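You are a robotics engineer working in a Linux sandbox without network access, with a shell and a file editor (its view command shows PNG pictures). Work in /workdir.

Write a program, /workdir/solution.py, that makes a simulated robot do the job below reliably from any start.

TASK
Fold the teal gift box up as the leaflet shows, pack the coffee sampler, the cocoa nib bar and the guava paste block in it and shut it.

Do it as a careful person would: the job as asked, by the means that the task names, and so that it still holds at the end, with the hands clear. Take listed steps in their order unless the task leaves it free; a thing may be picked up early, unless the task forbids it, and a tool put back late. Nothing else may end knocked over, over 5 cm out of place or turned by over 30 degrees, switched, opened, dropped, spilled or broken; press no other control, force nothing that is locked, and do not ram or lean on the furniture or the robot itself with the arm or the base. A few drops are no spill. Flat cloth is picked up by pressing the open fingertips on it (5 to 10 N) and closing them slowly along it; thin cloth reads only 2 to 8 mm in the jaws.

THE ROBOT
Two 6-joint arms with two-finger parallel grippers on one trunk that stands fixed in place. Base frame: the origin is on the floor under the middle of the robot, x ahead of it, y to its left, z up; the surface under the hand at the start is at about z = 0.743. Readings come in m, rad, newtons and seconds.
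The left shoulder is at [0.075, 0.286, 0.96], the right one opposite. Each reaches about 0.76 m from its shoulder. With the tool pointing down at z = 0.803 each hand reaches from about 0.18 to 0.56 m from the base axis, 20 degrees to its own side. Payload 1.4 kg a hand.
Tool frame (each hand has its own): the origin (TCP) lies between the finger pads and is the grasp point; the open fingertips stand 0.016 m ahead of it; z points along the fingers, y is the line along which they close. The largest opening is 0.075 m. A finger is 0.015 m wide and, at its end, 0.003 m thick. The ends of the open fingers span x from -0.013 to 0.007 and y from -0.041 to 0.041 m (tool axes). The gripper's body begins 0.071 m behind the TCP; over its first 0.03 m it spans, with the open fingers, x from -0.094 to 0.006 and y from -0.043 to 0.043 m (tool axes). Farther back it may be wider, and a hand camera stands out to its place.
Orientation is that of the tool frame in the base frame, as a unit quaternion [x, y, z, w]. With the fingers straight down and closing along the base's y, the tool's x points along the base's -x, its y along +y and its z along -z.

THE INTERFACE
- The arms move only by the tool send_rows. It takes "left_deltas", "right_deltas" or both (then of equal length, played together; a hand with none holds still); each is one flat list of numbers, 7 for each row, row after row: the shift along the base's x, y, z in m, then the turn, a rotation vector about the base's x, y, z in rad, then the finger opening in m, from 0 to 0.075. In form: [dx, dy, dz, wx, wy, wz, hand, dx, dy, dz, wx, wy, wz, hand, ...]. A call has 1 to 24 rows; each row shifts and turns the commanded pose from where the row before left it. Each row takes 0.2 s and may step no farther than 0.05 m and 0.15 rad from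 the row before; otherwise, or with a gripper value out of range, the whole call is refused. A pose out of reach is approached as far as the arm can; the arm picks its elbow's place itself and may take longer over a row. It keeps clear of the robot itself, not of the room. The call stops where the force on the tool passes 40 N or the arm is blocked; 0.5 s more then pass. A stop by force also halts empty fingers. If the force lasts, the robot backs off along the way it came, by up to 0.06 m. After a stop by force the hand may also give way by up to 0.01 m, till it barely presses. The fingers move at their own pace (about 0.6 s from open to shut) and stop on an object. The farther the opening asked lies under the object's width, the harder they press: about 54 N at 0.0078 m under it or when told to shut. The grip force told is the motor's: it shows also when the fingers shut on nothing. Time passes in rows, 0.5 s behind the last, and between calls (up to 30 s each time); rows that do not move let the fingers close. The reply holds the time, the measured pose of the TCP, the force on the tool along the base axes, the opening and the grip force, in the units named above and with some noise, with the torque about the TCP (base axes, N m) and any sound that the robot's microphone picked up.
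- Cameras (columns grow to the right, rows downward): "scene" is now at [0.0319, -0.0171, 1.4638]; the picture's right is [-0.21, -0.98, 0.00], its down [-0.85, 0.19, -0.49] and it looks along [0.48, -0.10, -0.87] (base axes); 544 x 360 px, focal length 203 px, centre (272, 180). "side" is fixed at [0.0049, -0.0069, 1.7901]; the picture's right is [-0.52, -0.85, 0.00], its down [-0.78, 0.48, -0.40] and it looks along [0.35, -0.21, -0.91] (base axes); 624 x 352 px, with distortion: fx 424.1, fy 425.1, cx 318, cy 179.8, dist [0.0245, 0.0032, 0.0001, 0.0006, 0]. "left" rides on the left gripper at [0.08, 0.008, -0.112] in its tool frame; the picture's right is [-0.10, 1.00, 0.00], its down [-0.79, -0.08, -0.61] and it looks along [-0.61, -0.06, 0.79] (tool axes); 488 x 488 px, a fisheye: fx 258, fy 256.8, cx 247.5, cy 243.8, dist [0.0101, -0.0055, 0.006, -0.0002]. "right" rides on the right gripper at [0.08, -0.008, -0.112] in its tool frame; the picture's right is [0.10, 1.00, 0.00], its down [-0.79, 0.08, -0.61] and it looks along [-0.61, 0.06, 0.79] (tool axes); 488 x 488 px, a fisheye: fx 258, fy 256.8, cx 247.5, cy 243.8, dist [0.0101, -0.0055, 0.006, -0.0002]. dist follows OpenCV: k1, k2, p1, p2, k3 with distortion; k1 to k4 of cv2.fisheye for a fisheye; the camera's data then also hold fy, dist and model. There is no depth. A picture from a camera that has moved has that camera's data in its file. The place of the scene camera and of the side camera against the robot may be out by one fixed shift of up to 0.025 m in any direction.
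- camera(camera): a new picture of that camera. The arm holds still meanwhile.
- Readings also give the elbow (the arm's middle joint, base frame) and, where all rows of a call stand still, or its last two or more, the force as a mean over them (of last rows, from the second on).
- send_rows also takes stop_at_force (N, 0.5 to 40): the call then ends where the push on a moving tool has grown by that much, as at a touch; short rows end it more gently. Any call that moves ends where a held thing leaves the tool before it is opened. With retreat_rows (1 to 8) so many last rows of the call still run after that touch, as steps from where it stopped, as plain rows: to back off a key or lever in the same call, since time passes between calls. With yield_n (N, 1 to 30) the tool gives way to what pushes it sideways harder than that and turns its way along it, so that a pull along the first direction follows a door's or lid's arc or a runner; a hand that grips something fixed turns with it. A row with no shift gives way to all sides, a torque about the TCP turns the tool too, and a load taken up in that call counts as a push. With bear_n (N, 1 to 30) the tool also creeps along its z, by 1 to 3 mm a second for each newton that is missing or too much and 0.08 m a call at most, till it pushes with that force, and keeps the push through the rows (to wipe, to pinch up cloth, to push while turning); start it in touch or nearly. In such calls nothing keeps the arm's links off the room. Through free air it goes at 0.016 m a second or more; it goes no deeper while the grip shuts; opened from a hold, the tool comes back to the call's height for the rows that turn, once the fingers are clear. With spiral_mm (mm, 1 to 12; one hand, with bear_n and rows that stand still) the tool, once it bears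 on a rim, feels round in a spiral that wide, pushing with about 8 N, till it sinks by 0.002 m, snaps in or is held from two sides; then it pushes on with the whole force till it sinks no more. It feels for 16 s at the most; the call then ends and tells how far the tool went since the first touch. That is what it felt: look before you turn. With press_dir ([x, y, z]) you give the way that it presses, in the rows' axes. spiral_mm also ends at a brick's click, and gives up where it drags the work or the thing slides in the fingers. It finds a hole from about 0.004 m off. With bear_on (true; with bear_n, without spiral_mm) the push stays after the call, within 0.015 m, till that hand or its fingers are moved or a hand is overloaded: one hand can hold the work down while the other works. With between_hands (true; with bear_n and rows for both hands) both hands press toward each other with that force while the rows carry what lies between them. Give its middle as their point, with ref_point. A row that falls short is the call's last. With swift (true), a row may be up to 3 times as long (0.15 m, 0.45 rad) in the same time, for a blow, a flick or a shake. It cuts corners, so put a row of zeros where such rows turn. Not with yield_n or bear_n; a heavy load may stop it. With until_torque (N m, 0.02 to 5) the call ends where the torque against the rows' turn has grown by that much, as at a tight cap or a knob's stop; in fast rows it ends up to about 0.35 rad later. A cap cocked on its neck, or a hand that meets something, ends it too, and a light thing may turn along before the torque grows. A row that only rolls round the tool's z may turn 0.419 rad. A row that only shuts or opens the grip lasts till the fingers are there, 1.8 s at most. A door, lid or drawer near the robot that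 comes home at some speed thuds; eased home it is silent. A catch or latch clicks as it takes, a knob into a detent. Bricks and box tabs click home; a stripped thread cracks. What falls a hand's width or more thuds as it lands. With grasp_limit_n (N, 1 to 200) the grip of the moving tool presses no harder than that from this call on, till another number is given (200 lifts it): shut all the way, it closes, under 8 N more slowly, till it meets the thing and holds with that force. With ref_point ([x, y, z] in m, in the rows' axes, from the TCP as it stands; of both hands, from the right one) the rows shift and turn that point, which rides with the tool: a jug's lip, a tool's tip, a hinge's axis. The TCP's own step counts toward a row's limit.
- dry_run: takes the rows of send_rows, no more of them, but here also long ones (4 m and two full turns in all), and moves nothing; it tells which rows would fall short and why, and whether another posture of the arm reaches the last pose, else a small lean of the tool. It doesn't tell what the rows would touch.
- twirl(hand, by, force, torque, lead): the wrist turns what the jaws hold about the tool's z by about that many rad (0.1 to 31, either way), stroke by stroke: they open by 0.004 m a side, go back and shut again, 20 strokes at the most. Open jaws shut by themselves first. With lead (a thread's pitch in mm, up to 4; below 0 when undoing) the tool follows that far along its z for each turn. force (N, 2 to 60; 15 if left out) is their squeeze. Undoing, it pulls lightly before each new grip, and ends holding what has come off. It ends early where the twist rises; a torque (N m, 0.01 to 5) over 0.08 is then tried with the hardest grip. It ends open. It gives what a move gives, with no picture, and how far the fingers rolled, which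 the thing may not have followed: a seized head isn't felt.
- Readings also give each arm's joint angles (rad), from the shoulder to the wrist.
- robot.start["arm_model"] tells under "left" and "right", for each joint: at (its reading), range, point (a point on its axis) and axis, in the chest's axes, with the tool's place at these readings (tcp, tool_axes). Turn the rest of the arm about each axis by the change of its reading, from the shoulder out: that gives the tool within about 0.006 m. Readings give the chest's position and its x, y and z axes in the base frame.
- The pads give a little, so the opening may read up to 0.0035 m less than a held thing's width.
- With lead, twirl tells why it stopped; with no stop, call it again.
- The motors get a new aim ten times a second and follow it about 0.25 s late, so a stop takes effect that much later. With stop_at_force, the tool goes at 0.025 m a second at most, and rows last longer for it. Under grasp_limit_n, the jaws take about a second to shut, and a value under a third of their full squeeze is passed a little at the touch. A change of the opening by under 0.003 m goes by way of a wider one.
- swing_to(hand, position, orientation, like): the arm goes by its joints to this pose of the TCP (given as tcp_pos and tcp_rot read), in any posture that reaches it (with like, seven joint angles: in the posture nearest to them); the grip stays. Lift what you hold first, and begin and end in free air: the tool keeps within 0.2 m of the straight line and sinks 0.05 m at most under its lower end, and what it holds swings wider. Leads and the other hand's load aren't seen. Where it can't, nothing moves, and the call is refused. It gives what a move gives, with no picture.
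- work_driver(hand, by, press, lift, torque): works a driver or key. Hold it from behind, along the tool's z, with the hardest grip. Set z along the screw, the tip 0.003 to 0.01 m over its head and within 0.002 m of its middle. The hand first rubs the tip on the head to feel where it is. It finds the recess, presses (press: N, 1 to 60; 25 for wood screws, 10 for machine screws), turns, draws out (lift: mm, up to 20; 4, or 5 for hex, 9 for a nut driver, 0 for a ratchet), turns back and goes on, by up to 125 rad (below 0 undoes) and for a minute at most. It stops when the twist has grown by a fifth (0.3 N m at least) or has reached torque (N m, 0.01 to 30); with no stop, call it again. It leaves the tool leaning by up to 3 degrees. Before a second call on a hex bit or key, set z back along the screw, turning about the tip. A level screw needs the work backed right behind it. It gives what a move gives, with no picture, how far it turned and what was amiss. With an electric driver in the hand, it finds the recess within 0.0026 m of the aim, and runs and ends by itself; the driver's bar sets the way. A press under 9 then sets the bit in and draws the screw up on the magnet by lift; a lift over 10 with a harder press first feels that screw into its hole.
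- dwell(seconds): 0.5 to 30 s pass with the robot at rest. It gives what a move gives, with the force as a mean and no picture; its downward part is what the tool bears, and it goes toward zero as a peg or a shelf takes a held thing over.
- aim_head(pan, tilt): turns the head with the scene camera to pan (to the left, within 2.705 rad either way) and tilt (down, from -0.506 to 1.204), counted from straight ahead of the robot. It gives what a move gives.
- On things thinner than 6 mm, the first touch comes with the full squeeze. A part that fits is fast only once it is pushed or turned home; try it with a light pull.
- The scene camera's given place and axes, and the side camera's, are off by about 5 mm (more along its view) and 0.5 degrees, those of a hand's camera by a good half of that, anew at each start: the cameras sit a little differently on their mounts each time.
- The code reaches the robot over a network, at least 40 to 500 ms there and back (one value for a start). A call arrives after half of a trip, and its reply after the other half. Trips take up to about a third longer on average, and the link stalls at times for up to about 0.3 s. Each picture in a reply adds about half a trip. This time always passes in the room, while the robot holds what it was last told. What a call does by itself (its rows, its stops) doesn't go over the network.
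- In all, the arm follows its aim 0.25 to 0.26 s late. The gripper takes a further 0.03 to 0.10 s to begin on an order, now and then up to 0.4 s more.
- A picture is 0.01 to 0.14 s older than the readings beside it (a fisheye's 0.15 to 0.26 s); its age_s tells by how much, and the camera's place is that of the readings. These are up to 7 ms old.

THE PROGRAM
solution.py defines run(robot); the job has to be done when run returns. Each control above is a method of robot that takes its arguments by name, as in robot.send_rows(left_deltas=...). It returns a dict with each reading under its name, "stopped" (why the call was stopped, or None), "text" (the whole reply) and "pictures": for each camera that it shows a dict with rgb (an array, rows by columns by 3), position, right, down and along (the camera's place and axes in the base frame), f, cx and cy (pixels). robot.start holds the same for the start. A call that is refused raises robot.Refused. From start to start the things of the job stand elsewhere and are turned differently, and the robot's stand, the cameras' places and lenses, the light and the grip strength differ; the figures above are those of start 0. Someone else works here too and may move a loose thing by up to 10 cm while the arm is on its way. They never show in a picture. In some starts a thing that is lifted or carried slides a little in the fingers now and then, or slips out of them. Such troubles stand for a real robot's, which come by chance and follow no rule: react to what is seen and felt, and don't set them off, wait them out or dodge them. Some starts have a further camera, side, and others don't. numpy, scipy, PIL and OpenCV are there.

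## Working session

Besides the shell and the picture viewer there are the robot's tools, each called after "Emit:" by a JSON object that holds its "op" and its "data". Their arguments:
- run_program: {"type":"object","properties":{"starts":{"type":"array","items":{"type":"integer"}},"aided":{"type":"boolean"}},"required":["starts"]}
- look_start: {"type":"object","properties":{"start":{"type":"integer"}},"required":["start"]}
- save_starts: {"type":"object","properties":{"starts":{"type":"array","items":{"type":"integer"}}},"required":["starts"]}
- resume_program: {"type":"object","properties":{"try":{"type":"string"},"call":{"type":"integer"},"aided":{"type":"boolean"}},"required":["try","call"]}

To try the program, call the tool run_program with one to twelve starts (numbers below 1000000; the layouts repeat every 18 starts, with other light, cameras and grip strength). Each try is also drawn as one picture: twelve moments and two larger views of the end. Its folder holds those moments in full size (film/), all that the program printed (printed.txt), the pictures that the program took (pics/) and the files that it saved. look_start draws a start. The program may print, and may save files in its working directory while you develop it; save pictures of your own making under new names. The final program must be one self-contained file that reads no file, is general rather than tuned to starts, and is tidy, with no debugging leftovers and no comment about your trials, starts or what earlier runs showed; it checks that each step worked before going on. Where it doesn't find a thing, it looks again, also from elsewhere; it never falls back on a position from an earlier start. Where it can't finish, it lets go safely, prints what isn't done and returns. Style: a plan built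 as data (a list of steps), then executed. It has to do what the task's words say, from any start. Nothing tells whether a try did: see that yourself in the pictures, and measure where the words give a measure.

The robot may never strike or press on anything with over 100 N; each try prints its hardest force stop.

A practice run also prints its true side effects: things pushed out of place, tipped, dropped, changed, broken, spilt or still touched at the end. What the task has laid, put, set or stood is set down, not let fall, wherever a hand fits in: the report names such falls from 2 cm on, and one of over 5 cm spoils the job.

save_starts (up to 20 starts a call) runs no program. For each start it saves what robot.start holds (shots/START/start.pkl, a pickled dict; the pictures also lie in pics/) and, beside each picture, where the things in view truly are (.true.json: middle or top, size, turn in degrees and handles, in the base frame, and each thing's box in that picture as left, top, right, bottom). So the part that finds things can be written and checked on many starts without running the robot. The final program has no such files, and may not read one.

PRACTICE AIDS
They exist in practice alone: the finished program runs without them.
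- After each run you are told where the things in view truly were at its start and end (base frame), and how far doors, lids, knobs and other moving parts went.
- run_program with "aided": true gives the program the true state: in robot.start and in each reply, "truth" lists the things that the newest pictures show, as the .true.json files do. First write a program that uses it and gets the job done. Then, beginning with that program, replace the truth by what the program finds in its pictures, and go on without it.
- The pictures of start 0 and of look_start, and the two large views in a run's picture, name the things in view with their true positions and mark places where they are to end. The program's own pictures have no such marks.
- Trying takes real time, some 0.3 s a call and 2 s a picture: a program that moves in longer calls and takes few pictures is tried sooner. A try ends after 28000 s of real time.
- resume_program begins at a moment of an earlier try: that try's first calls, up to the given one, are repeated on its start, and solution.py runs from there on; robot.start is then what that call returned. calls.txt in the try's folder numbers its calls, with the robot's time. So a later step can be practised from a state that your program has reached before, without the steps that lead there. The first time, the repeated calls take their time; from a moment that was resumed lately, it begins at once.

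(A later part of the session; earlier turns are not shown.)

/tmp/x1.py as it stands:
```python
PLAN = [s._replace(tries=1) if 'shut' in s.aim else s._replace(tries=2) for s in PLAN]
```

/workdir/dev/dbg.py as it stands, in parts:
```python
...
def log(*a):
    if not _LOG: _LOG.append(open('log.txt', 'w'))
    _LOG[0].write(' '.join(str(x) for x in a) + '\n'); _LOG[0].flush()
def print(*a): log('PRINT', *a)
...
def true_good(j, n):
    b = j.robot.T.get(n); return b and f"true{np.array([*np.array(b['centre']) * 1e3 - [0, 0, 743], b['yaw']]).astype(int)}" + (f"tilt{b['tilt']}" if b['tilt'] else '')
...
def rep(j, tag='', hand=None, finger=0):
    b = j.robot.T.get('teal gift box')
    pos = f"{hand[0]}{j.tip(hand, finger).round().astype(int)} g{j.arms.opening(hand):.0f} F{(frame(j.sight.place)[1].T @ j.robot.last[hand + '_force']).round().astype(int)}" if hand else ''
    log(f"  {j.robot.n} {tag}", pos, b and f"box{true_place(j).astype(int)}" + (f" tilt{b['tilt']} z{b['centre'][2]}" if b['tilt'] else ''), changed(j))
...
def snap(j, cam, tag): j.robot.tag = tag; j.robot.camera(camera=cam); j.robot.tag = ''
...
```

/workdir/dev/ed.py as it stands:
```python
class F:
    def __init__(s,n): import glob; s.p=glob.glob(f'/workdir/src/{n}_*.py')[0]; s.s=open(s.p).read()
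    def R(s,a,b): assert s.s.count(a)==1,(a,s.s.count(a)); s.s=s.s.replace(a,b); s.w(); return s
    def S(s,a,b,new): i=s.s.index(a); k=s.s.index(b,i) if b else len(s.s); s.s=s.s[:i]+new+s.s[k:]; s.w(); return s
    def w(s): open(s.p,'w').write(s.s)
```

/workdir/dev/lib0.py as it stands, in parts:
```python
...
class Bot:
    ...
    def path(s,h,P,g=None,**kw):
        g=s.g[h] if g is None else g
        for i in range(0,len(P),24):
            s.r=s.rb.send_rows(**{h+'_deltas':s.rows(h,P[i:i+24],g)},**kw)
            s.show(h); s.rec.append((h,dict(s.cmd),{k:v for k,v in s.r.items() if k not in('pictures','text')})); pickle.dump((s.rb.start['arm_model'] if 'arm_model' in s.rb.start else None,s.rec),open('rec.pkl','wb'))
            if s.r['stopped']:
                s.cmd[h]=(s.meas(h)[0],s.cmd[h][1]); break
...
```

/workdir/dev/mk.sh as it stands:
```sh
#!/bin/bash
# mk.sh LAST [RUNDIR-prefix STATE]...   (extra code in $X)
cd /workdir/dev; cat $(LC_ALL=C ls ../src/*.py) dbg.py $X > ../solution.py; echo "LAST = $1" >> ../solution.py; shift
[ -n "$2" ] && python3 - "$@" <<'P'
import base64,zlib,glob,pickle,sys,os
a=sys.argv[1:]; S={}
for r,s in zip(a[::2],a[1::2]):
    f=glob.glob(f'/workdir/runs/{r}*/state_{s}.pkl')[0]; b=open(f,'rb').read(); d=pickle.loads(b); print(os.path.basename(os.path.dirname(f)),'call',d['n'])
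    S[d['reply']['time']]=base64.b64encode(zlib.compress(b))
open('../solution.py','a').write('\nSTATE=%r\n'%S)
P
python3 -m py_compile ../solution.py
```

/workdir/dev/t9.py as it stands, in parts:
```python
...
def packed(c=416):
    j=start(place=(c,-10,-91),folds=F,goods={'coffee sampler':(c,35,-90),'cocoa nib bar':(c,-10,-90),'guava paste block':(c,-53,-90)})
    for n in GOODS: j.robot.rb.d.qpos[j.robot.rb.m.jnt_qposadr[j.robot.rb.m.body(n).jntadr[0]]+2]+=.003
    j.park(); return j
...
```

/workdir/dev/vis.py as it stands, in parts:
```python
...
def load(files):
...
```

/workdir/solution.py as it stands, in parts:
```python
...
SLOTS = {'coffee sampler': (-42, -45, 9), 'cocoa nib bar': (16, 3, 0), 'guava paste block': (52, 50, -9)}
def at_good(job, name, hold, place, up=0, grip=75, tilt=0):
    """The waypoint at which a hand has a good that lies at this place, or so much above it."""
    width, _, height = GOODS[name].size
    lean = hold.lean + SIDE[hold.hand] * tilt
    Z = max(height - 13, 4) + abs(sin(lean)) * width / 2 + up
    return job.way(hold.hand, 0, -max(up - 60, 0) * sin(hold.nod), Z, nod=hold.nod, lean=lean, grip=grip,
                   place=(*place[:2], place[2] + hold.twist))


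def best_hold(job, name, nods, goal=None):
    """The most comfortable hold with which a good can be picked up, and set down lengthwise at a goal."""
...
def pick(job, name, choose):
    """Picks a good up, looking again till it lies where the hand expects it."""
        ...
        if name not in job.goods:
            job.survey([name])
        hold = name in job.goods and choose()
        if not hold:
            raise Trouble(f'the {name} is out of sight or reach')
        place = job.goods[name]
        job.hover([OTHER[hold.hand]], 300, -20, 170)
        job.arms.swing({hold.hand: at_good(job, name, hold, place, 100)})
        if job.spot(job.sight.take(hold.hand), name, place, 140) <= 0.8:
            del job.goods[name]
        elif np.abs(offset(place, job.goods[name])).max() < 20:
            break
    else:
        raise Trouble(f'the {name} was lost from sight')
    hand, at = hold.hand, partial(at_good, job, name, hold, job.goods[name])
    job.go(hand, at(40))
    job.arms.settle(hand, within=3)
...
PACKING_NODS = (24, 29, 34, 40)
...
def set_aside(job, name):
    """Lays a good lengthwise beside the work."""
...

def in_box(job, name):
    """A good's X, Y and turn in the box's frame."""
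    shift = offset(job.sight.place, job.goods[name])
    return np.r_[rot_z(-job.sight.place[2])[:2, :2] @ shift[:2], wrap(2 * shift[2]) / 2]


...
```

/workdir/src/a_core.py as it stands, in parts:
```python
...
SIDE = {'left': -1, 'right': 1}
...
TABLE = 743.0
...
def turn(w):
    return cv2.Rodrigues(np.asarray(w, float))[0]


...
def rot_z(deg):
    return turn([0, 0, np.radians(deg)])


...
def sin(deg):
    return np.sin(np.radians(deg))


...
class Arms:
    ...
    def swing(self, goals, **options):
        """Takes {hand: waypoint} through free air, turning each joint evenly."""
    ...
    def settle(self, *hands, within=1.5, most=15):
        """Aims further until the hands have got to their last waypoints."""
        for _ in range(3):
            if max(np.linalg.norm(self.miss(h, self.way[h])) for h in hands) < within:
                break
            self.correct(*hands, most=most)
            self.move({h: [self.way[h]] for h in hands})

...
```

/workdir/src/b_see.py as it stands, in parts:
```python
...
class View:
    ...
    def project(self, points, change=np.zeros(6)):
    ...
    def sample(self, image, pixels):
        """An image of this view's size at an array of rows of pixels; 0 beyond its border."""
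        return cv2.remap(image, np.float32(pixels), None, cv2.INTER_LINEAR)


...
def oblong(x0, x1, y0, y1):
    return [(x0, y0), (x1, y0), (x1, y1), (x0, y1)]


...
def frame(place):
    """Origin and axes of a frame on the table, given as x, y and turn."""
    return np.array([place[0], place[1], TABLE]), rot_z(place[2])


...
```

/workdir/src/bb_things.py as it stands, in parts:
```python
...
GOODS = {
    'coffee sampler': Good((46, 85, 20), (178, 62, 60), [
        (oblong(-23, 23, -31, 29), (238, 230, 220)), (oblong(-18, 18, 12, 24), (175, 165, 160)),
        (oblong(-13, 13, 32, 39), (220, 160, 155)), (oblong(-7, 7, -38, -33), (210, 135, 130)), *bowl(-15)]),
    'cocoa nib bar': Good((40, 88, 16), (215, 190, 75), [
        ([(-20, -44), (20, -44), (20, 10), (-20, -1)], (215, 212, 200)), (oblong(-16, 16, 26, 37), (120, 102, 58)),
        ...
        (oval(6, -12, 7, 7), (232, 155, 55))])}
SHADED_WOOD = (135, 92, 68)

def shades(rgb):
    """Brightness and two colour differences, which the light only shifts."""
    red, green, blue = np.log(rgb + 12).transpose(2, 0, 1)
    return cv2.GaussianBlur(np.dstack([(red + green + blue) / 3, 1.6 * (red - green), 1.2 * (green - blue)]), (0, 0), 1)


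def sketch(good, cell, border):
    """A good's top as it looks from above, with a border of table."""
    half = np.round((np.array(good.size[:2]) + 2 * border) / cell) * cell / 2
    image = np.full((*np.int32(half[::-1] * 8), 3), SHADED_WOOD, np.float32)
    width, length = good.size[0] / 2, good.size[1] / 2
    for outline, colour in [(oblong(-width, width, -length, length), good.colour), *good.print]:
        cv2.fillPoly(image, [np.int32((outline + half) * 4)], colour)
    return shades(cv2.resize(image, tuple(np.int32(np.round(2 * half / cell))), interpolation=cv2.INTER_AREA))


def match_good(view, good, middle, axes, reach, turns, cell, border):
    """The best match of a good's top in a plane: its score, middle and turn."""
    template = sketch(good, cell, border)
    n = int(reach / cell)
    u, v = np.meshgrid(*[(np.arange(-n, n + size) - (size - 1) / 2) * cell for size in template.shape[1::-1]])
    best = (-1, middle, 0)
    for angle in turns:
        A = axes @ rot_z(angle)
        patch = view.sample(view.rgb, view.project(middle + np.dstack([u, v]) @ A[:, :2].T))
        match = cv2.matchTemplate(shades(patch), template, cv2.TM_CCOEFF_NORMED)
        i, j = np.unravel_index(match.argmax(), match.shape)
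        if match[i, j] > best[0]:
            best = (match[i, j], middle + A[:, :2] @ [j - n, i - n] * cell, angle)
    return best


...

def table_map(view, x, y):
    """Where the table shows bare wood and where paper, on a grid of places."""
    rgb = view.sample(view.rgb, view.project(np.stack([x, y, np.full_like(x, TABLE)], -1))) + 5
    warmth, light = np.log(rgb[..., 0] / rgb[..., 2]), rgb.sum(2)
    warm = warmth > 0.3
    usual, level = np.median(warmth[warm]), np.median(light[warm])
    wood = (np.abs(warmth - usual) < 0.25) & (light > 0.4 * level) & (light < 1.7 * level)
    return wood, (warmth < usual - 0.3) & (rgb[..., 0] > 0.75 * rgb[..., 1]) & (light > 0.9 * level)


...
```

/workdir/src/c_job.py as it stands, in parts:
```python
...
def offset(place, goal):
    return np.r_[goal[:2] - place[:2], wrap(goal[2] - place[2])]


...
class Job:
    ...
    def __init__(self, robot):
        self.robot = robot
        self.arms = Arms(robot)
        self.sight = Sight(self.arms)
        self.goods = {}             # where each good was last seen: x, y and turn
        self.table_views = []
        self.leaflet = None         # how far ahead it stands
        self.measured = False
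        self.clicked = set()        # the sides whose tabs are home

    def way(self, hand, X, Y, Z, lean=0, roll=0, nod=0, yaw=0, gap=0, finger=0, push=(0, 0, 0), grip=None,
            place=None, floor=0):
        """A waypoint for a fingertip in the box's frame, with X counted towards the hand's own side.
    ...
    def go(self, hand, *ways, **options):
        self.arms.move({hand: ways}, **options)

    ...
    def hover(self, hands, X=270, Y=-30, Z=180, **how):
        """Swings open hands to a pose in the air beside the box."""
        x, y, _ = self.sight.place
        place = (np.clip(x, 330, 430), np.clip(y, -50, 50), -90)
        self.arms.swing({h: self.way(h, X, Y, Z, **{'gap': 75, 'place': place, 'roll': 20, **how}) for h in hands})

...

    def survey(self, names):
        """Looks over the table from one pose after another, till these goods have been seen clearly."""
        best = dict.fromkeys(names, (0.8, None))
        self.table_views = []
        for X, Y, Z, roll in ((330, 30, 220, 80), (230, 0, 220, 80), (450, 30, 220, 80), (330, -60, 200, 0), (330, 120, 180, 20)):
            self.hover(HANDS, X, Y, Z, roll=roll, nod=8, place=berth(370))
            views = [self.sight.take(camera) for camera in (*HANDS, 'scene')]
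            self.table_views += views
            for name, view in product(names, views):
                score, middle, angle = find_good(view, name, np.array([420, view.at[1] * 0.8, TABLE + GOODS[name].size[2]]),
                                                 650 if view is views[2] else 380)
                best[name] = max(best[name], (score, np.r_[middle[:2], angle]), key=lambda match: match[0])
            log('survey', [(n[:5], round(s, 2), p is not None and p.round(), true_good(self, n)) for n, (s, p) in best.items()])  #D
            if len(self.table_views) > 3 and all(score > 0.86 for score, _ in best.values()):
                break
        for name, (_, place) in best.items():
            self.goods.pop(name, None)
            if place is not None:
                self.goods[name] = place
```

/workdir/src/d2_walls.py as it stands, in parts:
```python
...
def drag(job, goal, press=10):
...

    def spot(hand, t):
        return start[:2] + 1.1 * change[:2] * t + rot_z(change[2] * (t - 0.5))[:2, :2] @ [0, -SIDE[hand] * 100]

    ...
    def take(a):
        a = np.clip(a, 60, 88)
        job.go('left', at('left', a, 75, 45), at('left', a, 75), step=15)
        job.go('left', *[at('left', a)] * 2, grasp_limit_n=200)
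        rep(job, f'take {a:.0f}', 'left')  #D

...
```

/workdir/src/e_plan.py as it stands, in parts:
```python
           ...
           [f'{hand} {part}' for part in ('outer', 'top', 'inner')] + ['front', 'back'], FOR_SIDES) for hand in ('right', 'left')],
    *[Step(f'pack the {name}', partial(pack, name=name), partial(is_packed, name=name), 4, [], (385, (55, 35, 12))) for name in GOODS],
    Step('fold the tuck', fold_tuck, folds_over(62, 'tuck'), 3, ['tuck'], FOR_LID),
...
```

```bash
cd /workdir/dev; cat > /tmp/e1.py <<'E'
import sys; sys.path.insert(0,'/workdir/dev')
from ed import F
f=F('bb')
f.R("SHADED_WOOD = (135, 92, 68)","SHADED_WOOD, SHADED_CARD = (135, 92, 68), (55, 95, 98)")
f.R('''def sketch(good, cell, border):
    """A good's top as it looks from above, with a border of table."""
    half = np.round((np.array(good.size[:2]) + 2 * border) / cell) * cell / 2
    image = np.full((*np.int32(half[::-1] * 8), 3), SHADED_WOOD, np.float32)''','''def sketch(good, cell, ground):
    """A good's top as it looks from above, with a border of the ground's colour."""
    half = np.round((np.array(good.size[:2]) + 6) / cell) * cell / 2
    image = np.full((*np.int32(half[::-1] * 8), 3), ground, np.float32)''')
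f.S("def match_good","def table_map",'''def match_good(view, good, middle, reach, turns, cell, ground):
    """The best match of a good's top at one height: its score, middle and turn."""
    template = sketch(good, cell, ground)
    n = int(reach / cell)
    u, v = np.meshgrid(*[(np.arange(-n, n + size) - (size - 1) / 2) * cell for size in template.shape[1::-1]])
    best = (-1, middle, 0)
    for angle in turns:
        A = rot_z(angle)[:, :2]
        patch = view.sample(view.rgb, view.project(middle + np.dstack([u, v]) @ A.T))
        match = cv2.matchTemplate(shades(patch), template, cv2.TM_CCOEFF_NORMED)
        i, j = np.unravel_index(match.argmax(), match.shape)
        if match[i, j] > best[0]:
            best = (match[i, j], middle + A @ [j - n, i - n] * cell, angle)
    return best


def find_good(view, name, around, reach, in_box=False):
    """How well a good is seen near a spot, and its place; the score is 0 where another good fits better."""
    middle = np.r_[around[:2], TABLE + 3 * in_box + GOODS[name].size[2]]
    ground = SHADED_CARD if in_box else SHADED_WOOD
    _, middle, angle = match_good(view, GOODS[name], middle, reach, range(0, 360, 12), 4, ground)
    score, middle, angle = match_good(view, GOODS[name], middle, 6, angle + np.arange(-9, 10, 1.5), 2, ground)
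    rival = max(match_good(view, GOODS[other], middle, 10, [angle], 2, ground)[0] for other in GOODS if other != name)
    return score * (score > rival), np.r_[middle[:2], angle]


''')
f=F('c')
f.S("    def spot(","    def survey(",'''    def spot(self, view, name, around, reach, in_box=False):
        """Notes a good's place if the view shows it there, and tells whether it does."""
        score, place = find_good(view, name, around, reach, in_box)
        log('  spot', name[:5], round(score, 2), place.round(), true_good(self, name))  #D
        if score > 0.8:
            self.goods[name] = place
        return score > 0.8

''')
f.S("                score, middle, angle = find_good(view, name, np.array([420","            log('survey'","""                match = find_good(view, name, (420, view.at[1] * 0.8), 650 if view is views[2] else 380)
                best[name] = max(best[name], match, key=lambda match: match[0])
""")
f.R("        self.clicked = set()        # the sides whose tabs are home\n","        self.clicked = set()        # the sides whose tabs are home\n        self.packed = set()\n")
f=F('d1')
f.R("if job.spot(job.sight.take(hold.hand), name, place, 140) <= 0.8:","if not job.spot(job.sight.take(hold.hand), name, place, 140):")
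f.R("job.way(hold.hand, 0, -max(up - 60, 0) * sin(hold.nod), Z","job.way(hold.hand, 0, -5 - max(up - 60, 0) * sin(hold.nod), Z")
f.S("def in_box(",None,'''def look_in(job, name, hand):
    """Looks into the box from above, and notes whether a good lies on its floor."""
    job.goods.pop(name, None)
    for X, Y, Z in ((10, -45, 150), (-25, -50, 175)):
        job.go(hand, job.way(hand, X, Y - 15, Z, nod=15, gap=75), job.way(hand, X, Y, Z, gap=75))
        if job.spot(job.sight.take(hand), name, job.sight.place, 70, in_box=True):
            shift = offset(job.sight.place, job.goods[name])
            middle = rot_z(-job.sight.place[2])[:2, :2] @ shift[:2]
            if (np.abs(middle) + np.abs(rot_z(shift[2])[:2, :2]) @ GOODS[name].size[:2] / 2 < [92, 64]).all():
                job.packed.add(name)
            break
    job.hover([hand])


def pack(job, name):
    """Lays a good in its slot in the box."""
    if name in job.goods and not best_hold(job, name, PACKING_NODS):
        set_aside(job, name)
    hold = pick(job, name, lambda: best_hold(job, name, PACKING_NODS))
    hand, (entry, slot, tilt) = hold.hand, SLOTS[name]
    origin, B = frame(job.sight.place)

    def at(X, up, grip=0):
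        place = np.r_[origin[:2] + B[:2, :2] @ [X, 9], job.sight.place[2] - hold.twist]
        return at_good(job, name, hold, place, up + 3, grip, tilt)

    job.arms.swing({hand: at(SIDE[hand] * 250, 45)}, carrying=True)
    job.go(hand, at(SIDE[hand] * 190, 90), carrying=True)
    job.go(hand, at(entry, 90), at(entry, 66), carrying=True)
    job.arms.settle(hand)
    rep(job, 'over', hand); snap(job, hand, 'over')  #D
    job.go(hand, at(entry, 27), step=15, carrying=True)
    job.arms.settle(hand)
    job.go(hand, at(entry, 4), at(slot, 2), at(slot, 0), step=8, carrying=True)
    rep(job, 'down', hand)  #D
    gap = GOODS[name].size[0] + 6
    job.go(hand, *[at(slot, 0, gap)] * 3, at(slot + 27 * sin(tilt), 27, gap), step=10)
    job.go(hand, at(slot + 60 * sin(tilt), 107, gap))
    look_in(job, name, hand)
''')
F('e').R("partial(is_packed, name=name), 4, [],","lambda job, name=name: name in job.packed, 4, [],\n          ")
E
python3 /tmp/e1.py; cat > /tmp/t.py <<'E'
exec(open('/workdir/dev/vis.py').read())
for f in sorted(glob.glob('/workdir/runs/066*/shot00[1-6]*')):
    s,v,T,p=load([f]); print(f[-22:], find_good(v[0],'coffee sampler',s.place,70,True), v[0].rgb[250 if 'scene' not in f else 190,200 if 'scene' not in f else 280])
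for f in sorted(glob.glob('/workdir/runs/061_start24/shot*_0[ab]_*'))[-15:]:
    s,v,T,p=load([f]); r=pickle.load(open(f,'rb')); g=[t for t in r.get('truth',[]) if 'guava' in t['name']]
    print(f[-22:], find_good(v[0],'guava paste block',(420,v[0].at[1]*.8),380), find_good(v[0],'guava paste block',(334,-274),30), g and (g[0]['centre'],g[0]['yaw']))
E
python3 /tmp/t.py; ls ../runs/061_start24 | head -40 | tr '\n' ' '
```

```text
7/shot001_20a_left.pkl (np.float32(0.42631942), array([421.9,  74.3, 309. ])) [147.9 101.5  71.9]
/shot002_over_left.pkl (np.float32(0.4245609), array([374.9,  16.9,  87. ])) [30.  27.2 27.1]
7/shot003_20a_left.pkl (np.float32(0.38450497), array([495.7, -40.3,  99. ])) [26.9 25.2 23.2]
7/shot004_20a_left.pkl (np.float32(0.4404615), array([429.1, -29.9,  97.5])) [140.6  91.9  60.2]
/shot005_20a_right.pkl (np.float32(0.85141367), array([411.4,  24.6,  93. ])) [33.7 53.5 45.7]
/shot006_20a_scene.pkl (np.float32(0.5728477), array([413.6, -37.1,  79.5])) [41.7 76.1 68.4]
4/shot040_0b_right.pkl (np.float32(0.5510691), array([ 670.8, -457. ,   72. ])) (np.float32(0.40491003), array([ 351.9, -258.1,   57. ])) ([0.334, -0.274, 0.751], 5.0)
4/shot041_0b_scene.pkl (np.float32(0.51327693), array([ 552.7, -282.6,  189. ])) (np.float32(0.5895212), array([ 328.7, -269. ,    7.5])) ([0.334, -0.274, 0.751], 5.0)
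24/shot042_0b_left.pkl (np.float32(0.5553067), array([315.3,  48. ,  69. ])) (np.float32(0.48744404), array([ 314.7, -233.9,  328.5])) ([0.334, -0.274, 0.751], 5.0)
4/shot043_0b_right.pkl (np.float32(0.54013896), array([ 573. , -367.5,  247.5])) (np.float32(0.4264125), array([ 352.9, -256.1,   49.5])) ([0.334, -0.274, 0.751], 5.0)
4/shot044_0b_scene.pkl (np.float32(0.48393208), array([ 280.5, -390.6,   96. ])) (np.float32(0.596952), array([ 328.7, -269. ,    7.5])) ([0.334, -0.274, 0.751], 5.0)
24/shot045_0b_left.pkl (np.float32(0.54368603), array([514.8,  29.4, 171. ])) (np.float32(0.36805314), array([ 313.2, -272.3,  192. ])) ([0.334, -0.274, 0.751], 5.0)
4/shot046_0b_right.pkl (np.float32(0.61143064), array([ 507.3, -548. ,  190.5])) (np.float32(0.38518018), array([ 306.8, -311.6,  285. ])) ([0.334, -0.274, 0.751], 5.0)
4/shot047_0b_scene.pkl (np.float32(0.55381405), array([633.7, 357.9,  -9. ])) (np.float32(0.587298), array([ 328.6, -269. ,    6. ])) ([0.334, -0.274, 0.751], 5.0)
24/shot048_0b_left.pkl (np.float32(0.59020853), array([678. , 637. , 184.5])) (np.float32(0.0), array([ 299.1, -307. ,   -9. ])) ([0.334, -0.274, 0.751], 5.0)
4/shot049_0b_right.pkl (np.float32(0.67835903), array([ 347.8, -533.2,  172.5])) (np.float32(0.5483932), array([ 354.3, -257.3,   45. ])) ([0.334, -0.274, 0.751], 5.0)
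4/shot050_0b_scene.pkl (np.float32(0.5167064), array([ 351.3, -251.5,   51. ])) (np.float32(0.5166744), array([ 351.2, -251.9,   51. ])) ([0.334, -0.274, 0.751], 5.0)
24/shot051_0b_left.pkl (np.float32(0.6164263), array([782. , 636.1, 171. ])) (np.float32(0.0), array([ 299.1, -307. ,   -9. ])) ([0.334, -0.274, 0.751], 5.0)
4/shot052_0b_right.pkl (np.float32(0.6644737), array([ 501.8, -532.9,  171. ])) (np.float32(0.51610005), array([ 332. , -269.8,    4.5])) ([0.334, -0.274, 0.751], 5.0)
4/shot053_0b_scene.pkl (np.float32(0.5869003), array([ 328.8, -268.9,    7.5])) (np.float32(0.5874512), array([ 328.7, -269. ,    7.5])) ([0.334, -0.274, 0.751], 5.0)
4/shot054_0b_scene.pkl (np.float32(0.4633289), array([ 280.5, -390.6,   94.5])) (np.float32(0.5878756), array([ 328.7, -269. ,    7.5])) ([0.334, -0.274, 0.751], 5.0)
calls.txt film film.png log.txt pics printed.txt shot001_0a_scene.pkl shot002_0a_left.pkl shot003_0a_right.pkl shot004_0a_left.pkl shot005_0a_right.pkl shot006_0a_left.pkl shot007_0a_right.pkl shot008_0a_left.pkl shot009_0a_right.pkl shot010_0a_left.pkl shot011_0a_right.pkl shot012_0a_left.pkl shot013_0a_right.pkl shot014_0a_scene.pkl shot015_0a_left.pkl shot016_0a_right.pkl shot017_0a_scene.pkl shot018_0a_left.pkl shot019_0a_right.pkl shot020_0a_scene.pkl shot021_0a_left.pkl shot022_0a_right.pkl shot023_0a_scene.pkl shot024_0a_left.pkl shot025_0a_right.pkl shot026_0a_scene.pkl shot027_0a_scene.pkl shot028_0b_scene.pkl shot029_0b_left.pkl shot030_0b_right.pkl shot031_0b_left.pkl shot032_0b_right.pkl shot033_0b_left.pkl shot034_0b_right.pkl 
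```

```bash
cd /workdir/dev; python3 v.py 061_start24 3 0.9 13 16 19 22 25 27
```

```text
(no output)
```

View /workdir/pics/a.png

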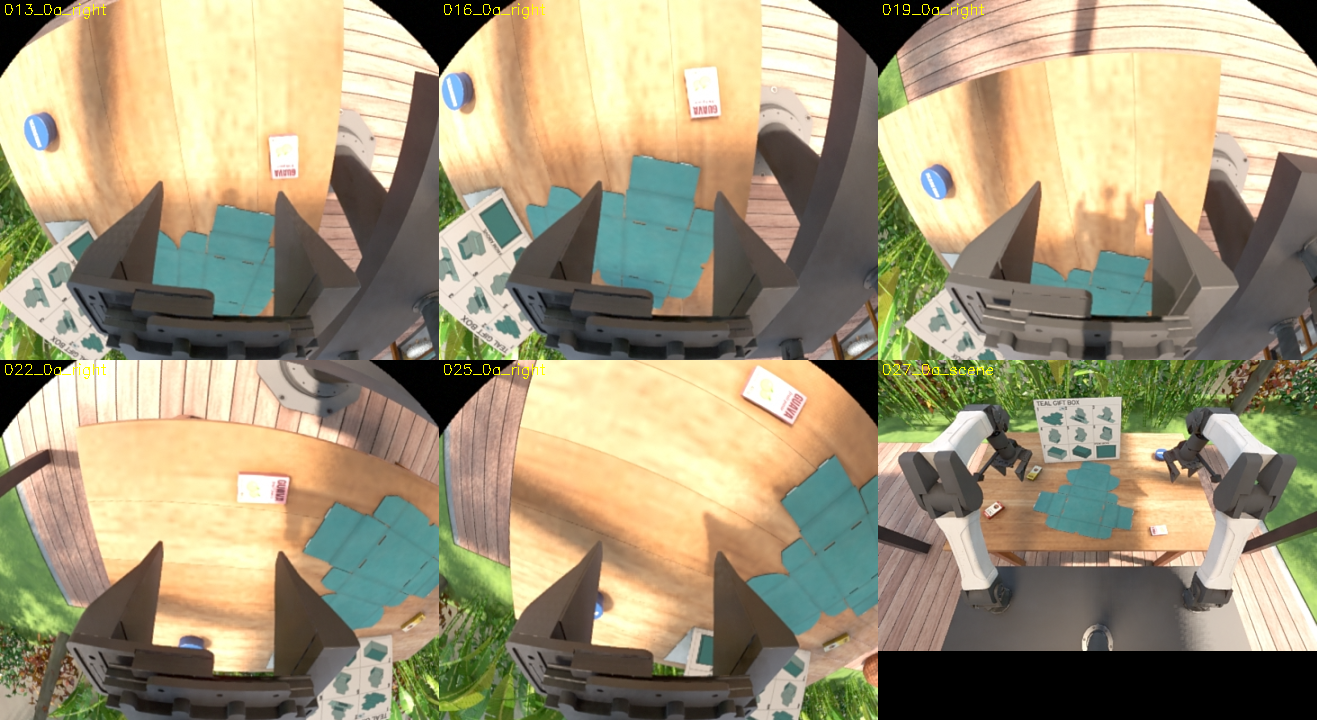

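```bash
cd /workdir/dev; cat > /tmp/t.py <<'E'
exec(open('/workdir/dev/vis.py').read())
import cv2
def sk(gain):
    def sketch2(good, cell, ground):
        half = np.round((np.array(good.size[:2]) + 6) / cell) * cell / 2
        image = np.full((*np.int32(half[::-1] * 8), 3), ground, np.float32)
        width, length = good.size[0] / 2, good.size[1] / 2
        for outline, colour in [(oblong(-width, width, -length, length), good.colour), *good.print]:
            cv2.fillPoly(image, [np.int32((outline + half) * 4)], colour)
        return shades(cv2.resize(np.minimum(image*gain,255), tuple(np.int32(np.round(2 * half / cell))), interpolation=cv2.INTER_AREA))
    return sketch2
for k in (13,16,22,25,27):
    f=glob.glob(f'/workdir/runs/061_start24/shot{k:03d}*')[0]
    s,v,T,p=load([f]); out=[]
    for g in (1,1.3,1.5,1.7,2.0):
        sketch=sk(g); sc,pl=find_good(v[0],'guava paste block',(420,v[0].at[1]*.8),380); out.append(f'{sc:.2f}{pl.round()}')
    print(k,*out)
    if k==22:
        u,w=np.meshgrid(np.arange(-30,31,1.),np.arange(-44,45,1.)); A=rot_z(pl[2])[:,:2]
        P=v[0].sample(v[0].rgb,v[0].project(np.r_[pl[:2],760]+np.dstack([u,w])@A.T)); print(P[::6,[1,16,30,44]].astype(int).reshape(15,-1))
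E
python3 /tmp/t.py
```

```text
13 0.55[ 670. -460.   75.] 0.53[ 545. -449.  254.] 0.48[ 190. -341.  345.] 0.52[ 811. -494.  267.] 0.50[ 811. -494.  267.]
16 0.56[ 575. -368.  246.] 0.54[ 574. -369.  244.] 0.50[ 172. -271.  346.] 0.46[ 168. -273.  352.] 0.43[437.  12. 147.]
22 0.67[ 348. -532.  172.] 0.65[ 346. -532.  171.] 0.58[ 346. -531.  174.] 0.51[ 400. -524.  183.] 0.46[ 585. -694.  354.]
[[ 82 119  60  84 121  63  81 118  59  81 118  59]
 [ 81 119  60  88 125  64  79 117  58  82 118  61]
 [ 81 119  60  88 127  65  80 118  60  83 119  62]
 [ 82 119  60  80 118  59  79 116  59  79 117  60]
 [ 79 116  58  80 117  59  79 115  58  77 114  58]
 [ 79 116  59  81 118  60  82 117  60  81 119  61]
 [ 71 101  58  77 109  60  81 114  63  87 122  65]
 [ 81 100  87  81 105  80  73  98  68  79 107  67]
 [115 128 135 113 128 131 105 122 118  96 115 104]
 [125 132 140 123 133 142 119 133 138 114 127 132]
 [133 123 122 129 124 126 127 127 129 124 127 130]
 [144 121 113 137 117 111 134 116 111 134 119 115]
 [147 122 113 142 116 108 141 116 108 141 117 110]
 [152 127 118 145 121 113 143 118 110 139 115 108]
 [137 114 106 138 115 107 140 116 109 137 113 106]]
25 0.66[ 773. -600.   81.] 0.64[ 773. -591.   86.] 0.60[ 773. -587.   81.] 0.52[ 773. -591.   92.] 0.45[ 784. -614.   93.]
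27 0.48[ 278. -385.   92.] 0.62[ 328. -270.    8.] 0.62[ 328. -270.    6.] 0.60[ 329. -270.    6.] 0.56[ 329. -271.    4.]
```

```bash
cd /workdir/dev; cat > /tmp/t.py <<'E'
exec(open('/workdir/dev/vis.py').read())
ims=[]
for k in (13,16,22,25):
    f=glob.glob(f'/workdir/runs/061_start24/shot{k:03d}*')[0]
    s,v,T,p=load([f]); u,w=np.meshgrid(np.arange(-40,41,1.),np.arange(-50,51,1.)); A=rot_z(5)[:,:2]
    P=v[0].sample(v[0].rgb,v[0].project(np.r_[329,-270,760]+np.dstack([u,w])@A.T)); ims.append(P)
    if k==22: print(P[8:-8:6,[12,28,40,52]].astype(int).reshape(15,-1))
cv2.imwrite('/workdir/pics/a.png',cv2.resize(np.hstack(ims),None,fx=3,fy=3)[...,::-1])
E
python3 /tmp/t.py
```

```text
[[254 208 132 250 187 116 251 200 129 253 199 123]
 [254 200 123 254 254 249 254 254 249 254 251 237]
 [254 195 117 254 254 254 254 254 252 252 248 233]
 [254 190 111 254 254 254 254 254 203 254 254 247]
 [254 188 109 254 254 253 254 254 213 254 254 200]
 [254 181 102 254 254 254 250 253 201 252 253 193]
 [254 179 102 254 254 254 254 254 253 252 254 239]
 [254 179 101 254 254 254 254 254 254 254 254 254]
 [254 175  99 254 254 254 254 253 252 254 253 251]
 [254 171  97 254 254 253 253 208 208 252 218 217]
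 [254 173 100 220 171 172 178 110 113 148  80  85]
 [254 172 101 213 164 163 165 100 105 172 104 111]
 [254 176 105 245 211 201 237 163 160 220 142 142]
 [253 175 103 220 142  86 157  99  63 160 105  70]
 [254 184 110 254 182 109 175 113  72 170 113  75]][ WARN:0@0.242] global loadsave.cpp:1063 imwrite_ Unsupported depth image for selected encoder is fallbacked to CV_8U.
```

View /workdir/pics/a.png

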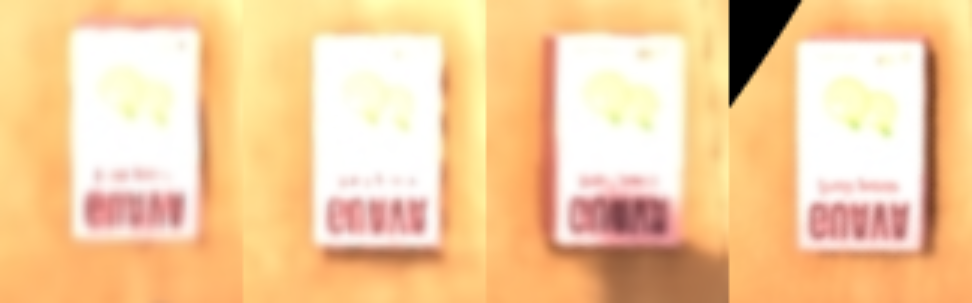

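```bash
cd /workdir/dev; cat > /tmp/e1.py <<'E'
import sys; sys.path.insert(0,'/workdir/dev')
from ed import F
f=F('bb')
f.R('''def sketch(good, cell, ground):
    """A good's top as it looks from above, with a border of the ground's colour."""''','''def sketch(good, cell, ground, gain):
    """A good's top as it looks from above, with a border of the ground's colour; in strong light it burns out."""''')
f.R("    return shades(cv2.resize(image,","    image = np.minimum(image * gain + 1.4 * np.maximum(image * gain - 255, 0).mean(2, keepdims=True), 255)\n    return shades(cv2.resize(image,")
f.R("    template = sketch(good, cell, ground)\n","    templates = [sketch(good, cell, ground, gain) for gain in (1, 1.35, 1.8)]\n")
f.R("in template.shape[1::-1]","in templates[0].shape[1::-1]")
f.R("""        patch = view.sample(view.rgb, view.project(middle + np.dstack([u, v]) @ A.T))
        match = cv2.matchTemplate(shades(patch), template, cv2.TM_CCOEFF_NORMED)
""","""        patch = shades(view.sample(view.rgb, view.project(middle + np.dstack([u, v]) @ A.T)))
        match = np.max([cv2.matchTemplate(patch, template, cv2.TM_CCOEFF_NORMED) for template in templates], 0)
""")
E
python3 /tmp/e1.py; cat > /tmp/t.py <<'E'
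exec(open('/workdir/dev/vis.py').read())
import time
t0=time.time()
for run in ('061_start24','061_start18','061_start22','061_start25','061_start29','061_start35'):
  for k in (12,13,15,16):
    f=glob.glob(f'/workdir/runs/{run}/shot{k:03d}*')[0]
    s,v,T,p=load([f]); r=pickle.load(open(f,'rb')); out=[]
    for name in GOODS:
        sc,pl=find_good(v[0],name,(420,v[0].at[1]*.8),380); g=[t for t in r.get('truth',[]) if t['name']==name]
        out.append(f"{sc:.2f}"+('*' if g and np.hypot(*(np.array(g[0]['centre'][:2])*1e3-pl[:2]))<25 else ' '))
    print(run[-2:],k,*out,end=' | ')
  print()
print(time.time()-t0)
E
python3 /tmp/t.py
```

```text
24 12 0.71  0.92* 0.61  | 24 13 0.63  0.71  0.88* | 24 15 0.68  0.93* 0.62  | 24 16 0.72  0.72  0.00  | 
18 12 0.88* 0.93* 0.62  | 18 13 0.64  0.55  0.61  | 18 15 0.87* 0.92* 0.61  | 18 16 0.63  0.53  0.62  | 
22 12 0.85* 0.94* 0.63  | 22 13 0.65  0.66  0.92* | 22 15 0.94* 0.95* 0.00  | 22 16 0.67  0.63  0.60  | 
25 12 0.69  0.94* 0.60  | 25 13 0.65  0.82* 0.94* | 25 15 0.94* 0.94* 0.60  | 25 16 0.66  0.88* 0.62  | 
29 12 0.69  0.94* 0.60  | 29 13 0.62  0.59  0.93* | 29 15 0.85* 0.93* 0.65  | 29 16 0.61  0.57  0.61  | 
35 12 0.94* 0.95* 0.61  | 35 13 0.61  0.62  0.94* | 35 15 0.95* 0.94* 0.00  | 35 16 0.61  0.65  0.95* | 
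41.669410705566406
```

```bash
cd /workdir/dev; X=/tmp/x1.py ./mk.sh 26 065_start27 20a; python3 - <<'E'
s=open('/workdir/dev/dbg.py').read()
print('job' in s)
E
python3 -m pyflakes ../solution.py 2>&1 | head
```

```text
065_start27 call 479
True
python3.13: No module named pyflakes
```

Emit:
{"op": "resume_program", "data": {"try": "065_start27", "call": 479, "aided": true}}

```text
start 27: the program ran to its end; ended at 1369 s after 217 calls; force stops 0; side effects: none; picture: runs/067_start27/film.png
truly, at the start (base frame, m): teal gift box middle [0.366, -0.004, 0.744], turned -89.0 degrees; coffee sampler middle [0.4, 0.327, 0.753], turned 143.0 degrees; teal gift box inside top [0.37, -0.004, 0.746], turned -89.0 degrees; cocoa nib bar middle [0.624, 0.332, 0.751], turned 88.0 degrees; guava paste block middle [0.538, -0.268, 0.751], turned -2.0 degrees; teal gift box right front ear middle [0.276, -0.128, 0.744], turned to -0.0 degrees (shut 90.0, open 0.0); teal gift box front wall middle [0.273, -0.006, 0.744], turned to 0.0 degrees (shut 90.0, open 0.0); teal gift box right outer wall middle [0.369, -0.135, 0.744], turned to 0.0 degrees (shut 90.0, open 0.0); teal gift box right wall top middle [0.369, -0.171, 0.744], turned to 0.0 degrees (shut 90.0, open 0.0); teal gift box right inner wall middle [0.37, -0.206, 0.744], turned to 0.0 degrees (shut 90.0, open 0.0); teal gift box left front ear middle [0.272, 0.117, 0.744], turned to -0.0 degrees (shut 90.0, open 0.0); teal gift box right back ear middle [0.461, -0.125, 0.744], turned to 0.0 degrees (shut 90.0, open 0.0); teal gift box back wall middle [0.461, -0.002, 0.744], turned to -0.0 degrees (shut 90.0, open 0.0); teal gift box left outer wall middle [0.364, 0.127, 0.744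], turned to 0.0 degrees (shut 90.0, open 0.0); teal gift box left wall top middle [0.364, 0.163, 0.744], turned to 0.0 degrees (shut 90.0, open 0.0); teal gift box left back ear middle [0.457, 0.12, 0.744], turned to 0.0 degrees (shut 90.0, open 0.0)
truly, at the end (base frame, m): teal gift box middle [0.346, -0.011, 0.744], turned -112.0 degrees; coffee sampler middle [0.367, 0.038, 0.756], turned 69.0 degrees; teal gift box inside top [0.35, -0.012, 0.746], turned -112.0 degrees; cocoa nib bar middle [0.355, -0.009, 0.754], turned 66.0 degrees; guava paste block middle [0.33, -0.063, 0.754], turned -116.0 degrees; teal gift box right wall top middle [0.311, -0.099, 0.81], turned to 80.4 degrees (shut 90.0, open 0.0); teal gift box right outer wall middle [0.31, -0.102, 0.777], turned to 89.7 degrees (shut 90.0, open 0.0); teal gift box right inner wall middle [0.312, -0.096, 0.779], turned to 98.9 degrees (shut 90.0, open 0.0); teal gift box right lid wing middle [0.314, -0.092, 0.783], turned to 89.1 degrees (shut 90.0, open 0.0); teal gift box left wall top middle [0.381, 0.078, 0.81], turned to 89.5 degrees (shut 90.0, open 0.0); teal gift box left outer wall middle [0.382, 0.081, 0.777], turned to 89.6 degrees (shut 90.0, open 0.0); teal gift box left inner wall middle [0.38, 0.074, 0.778], turned to 89.9 degrees (shut 90.0, open 0.0); teal gift box left lid wing middle [0.378, 0.068, 0.783], turned to 94.6 degrees (shut 90.0, open 0.0); teal gift box lid middle [0.346, -0.011, 0.807], turned to 91.3 degrees (shut 90.0, open 0.0); teal gift box back wall middle [0.403, -0.033, 0.777], turned to 91.2 degrees (shut 90.0, open 0.0); teal gift box front wall middle [0.289, 0.012, 0.777], turned to 89.4 degrees (shut 90.0, open 0.0)
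truly, parts that move: teal gift box right front ear turns from 90 (shut) to 0 (open) degrees: -0 at the start, -0 to -0 on the way, -0 at the end; teal gift box front wall turns from 90 (shut) to 0 (open) degrees: 0 at the start, 0 to 91.2 on the way, 89.4 at the end; teal gift box right outer wall turns from 90 (shut) to 0 (open) degrees: 0 at the start, 0 to 89.7 on the way, 89.7 at the end; teal gift box right wall top turns from 90 (shut) to 0 (open) degrees: 0 at the start, 0 to 80.4 on the way, 80.4 at the end; teal gift box right inner wall turns from 90 (shut) to 0 (open) degrees: 0 at the start, 0 to 99 on the way, 98.9 at the end; teal gift box left front ear turns from 90 (shut) to 0 (open) degrees: -0 at the start, -0 to -0 on the way, -0 at the end; teal gift box right back ear turns from 90 (shut) to 0 (open) degrees: 0 at the start, 0 to 89.5 on the way, 89.5 at the end; teal gift box back wall turns from 90 (shut) to 0 (open) degrees: -0 at the start, -0 to 91.2 on the way, 91.2 at the end
```

```bash
cd /workdir/dev; cut -c1-200 ../runs/067_start27/log.txt | head -120
```

```text
== 20a pack the coffee sampler call 479 t=991
  spot coffe 0.93 [410. 373.  90.] true[417 374  10  89]
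  488 grip l[390 -10   6] g45 F[ 0 -3  1] box[427 -19 -90] LBE=90 LI=90 LO=90 LT=90 RBE=90 RI=99 RO=90 RT=80
  494 over l[41  1 79] g45 F[5 4 0] box[427 -19 -90] back=86 front=91
  498 down l[45  3 11] g45 F[ 0 -1  2] box[427 -19 -90] 
  spot coffe 0.88 [419.  25.  93.] true[432  26  13  93]
 look (297, 0.88, 871) [416. -18. -90.] err[-0.9 -0.1 -0.1] RT=90(80) RI=90(99)
== 21a pack the cocoa nib bar call 508 t=1030
  spot cocoa 0.96 [616. 330.  88.] true[624 332   8  88]
  519 grip l[345 195   4] g39 F[-1  4  1] box[427 -19 -90] 
  526 over l[-13   0  72] g39 F[ 7  7 -3] box[427 -19 -90] 
  531 down l[-9  4  5] g39 F[6 2 4] box[427 -19 -90] 
  spot cocoa 0.88 [421. -26.  88.] true[434 -28  11  88]
 look (284, 0.87, 722) [415. -18. -90.] err[-1.3  0.3 -0.2] RT=90(80) RI=90(99)
== 22a pack the guava paste block call 541 t=1076
  spot guava 0.94 [ 449. -369.  268.] true[ 457 -373    8  -91]
  550 grip r[353  31   5] g42 F[ 1 -1  5] box[427 -19 -90] 
  557 over r[53  0 77] g42 F[ 1 -2 -4] box[427 -19 -90] 
  560 down r[52  3 11] g42 F[ 3 -3  4] box[427 -19 -90] 
  spot guava 0.87 [422. -71. 268.] true[433 -75  11 -92]
 look (264, 0.84, 642) [414. -21. -89.] err[-0.8 -0.2  0.1] RT=90(80) RI=90(99)
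== 23a fold the tuck call 570 t=1117
-- bring [347.   0. -90.]
  579 front wall l[ 41 -60  40] g2 F[-3 -1  0] box[426 -23 -89] 
 look (260, 0.86, 634) [347.   1. -90.] err[-0.3  0.5  0.4] RT=90(80) RI=90(99)
  593 lid l[ 58  72 146] g2 F[-1  0  2] box[360  -2 -91] 
  605 top r[ 19  37 165] g0 F[-7  5  4] box[361  -7 -92] tilt2 z0.749 lid=3 tuck=129
 look (322, 0.87, 793) [349.  -2. -92.] err[-0.  -0.1  0.3] tuck=73(77) RT=90(80) RI=90(99)
== 24a start the wings call 617 t=1208
  624 top r[ 87  36 106] g2 F[5 0 2] box[364  -1 -93] tilt1 z0.745 LW=85 lid=11 RW=82
 look (297, 0.82, 833) [351.  -1. -93.] err[-0.5  0.2 -0.2] LW=45(48) RW=46(46) RT=90(80) RI=90(99)
== 25a fold the wings in call 632 t=1244
  641 top r[ 54  46 132] g18 F[ 0 -5  2] box[358   2 -95] LW=159 lid=0 RW=157 tuck=76
 look (319, 0.84, 918) [347.   3. -96.] err[-0.4  0.1  0.3] LW=98(95) RW=91(88) RT=90(80) RI=90(99)
== 26a shut the lid call 650 t=1288
-- bring [347.   0. -90.]
  656 front wall l[ 42 -61  39] g3 F[-2 -2  2] box[357   2 -96] LW=95
 look (334, 0.88, 891) [345.   1. -91.] err[-0.1  1.7  0.4] RT=90(80) RI=90(99)
  669 nipped r[ 16  45 157] g28 F[ 1 -4  2] box[359  -4 -94] RW=88 tuck=145
  670 lid15 [-13.   4.   9.] r[ 14  27 149] g29 F[0 0 0] box[357  -4 -94] back=89 lid=7
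  671 lid30 [-11.   5.   2.] r[ 14   2 140] g33 F[ 2 -1  1] box[351  -5 -97] lid=14
  672 lid45 [-6.  3. -7.] r[ 13 -18 128] g28 F[-3  7  0] box[ 346   -6 -100] lid=29 tuck=149
  !673 t=1332 stopped in row 3 (right hand): the held thing left the tool; the commanded pose is now the measured one
  674 lid60 [ -9.  -4. -14.] r[  6 -28 110] g30 F[1 1 6] box[ 347   -2 -100] lid=41
  675 lid72 [-10.  -7. -13.] r[  3 -30  88] g30 F[ 1 -1  6] box[ 348   -1 -100] lid=57
  677 off r[  7 -24  96] g60 F[ 4 -2  6] box[ 338   -7 -107] lid=68 tuck=112
  !678 t=1339 right hand out of reach, approached as far as the arm can: row 5 (row 5: the arm would meet the robot's body; 
PRINT   trouble: the right hand fell short
TROUBLE Trouble('the right hand fell short') ['shut:1539', 'go:743']
  678 exc l[ 30 -74  23] g0 F[-2 -3  2] box[ 335  -12 -110] lid=91 tuck=96
  679 exc r[ 14 -70  57] g60 F[ 4 -3 21] box[ 335  -12 -110] 
  !685 t=1346 stopped in row 1 (right hand): the arm was blocked (hand on something outside); the commanded pose is now the 
PRINT   trouble while letting go: stopped in row 1 (right hand): the arm was blocked (hand on something outside); the commanded pose is now the measured one
 look (180, 0.87, 862) [ 335.  -10. -111.] err[-0.3 -0.   0.5] back=93(91) lid=78(91) tuck=110(96) RT=90(80) RI=90(99)
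EXC Trouble('it did not work in 1 tries') ['perform:1650']
end t= 1368.7
```

```bash
cd /workdir/dev; ls ../runs/067_start27 | grep shot | tail -8 | tr '\n' ' '; ls ../runs/067_start27/film; N=$(ls ../runs/067_start27 | grep -c shot); python3 v.py 067 3 1.0 $((N-5))-$N; grep -n "robot's body" -m1 ../runs/067_start27/*.txt | cut -c1-300
```

```text
shot033_26a_scene.pkl shot034_half_scene.pkl shot035_exc_left.pkl shot036_exc_right.pkl shot037_exc_scene.pkl shot038_26a_left.pkl shot039_26a_right.pkl shot040_26a_scene.pkl 00_991s.png
01_991s.png
02_1076s.png
03_1117s.png
04_1144s.png
05_1208s.png
06_1244s.png
07_1289s.png
08_1312s.png
09_1335s.png
10_1369s.png
11_1369s.png
../runs/067_start27/log.txt:47:  !678 t=1339 right hand out of reach, approached as far as the arm can: row 5 (row 5: the arm would meet the robot's body; 
```

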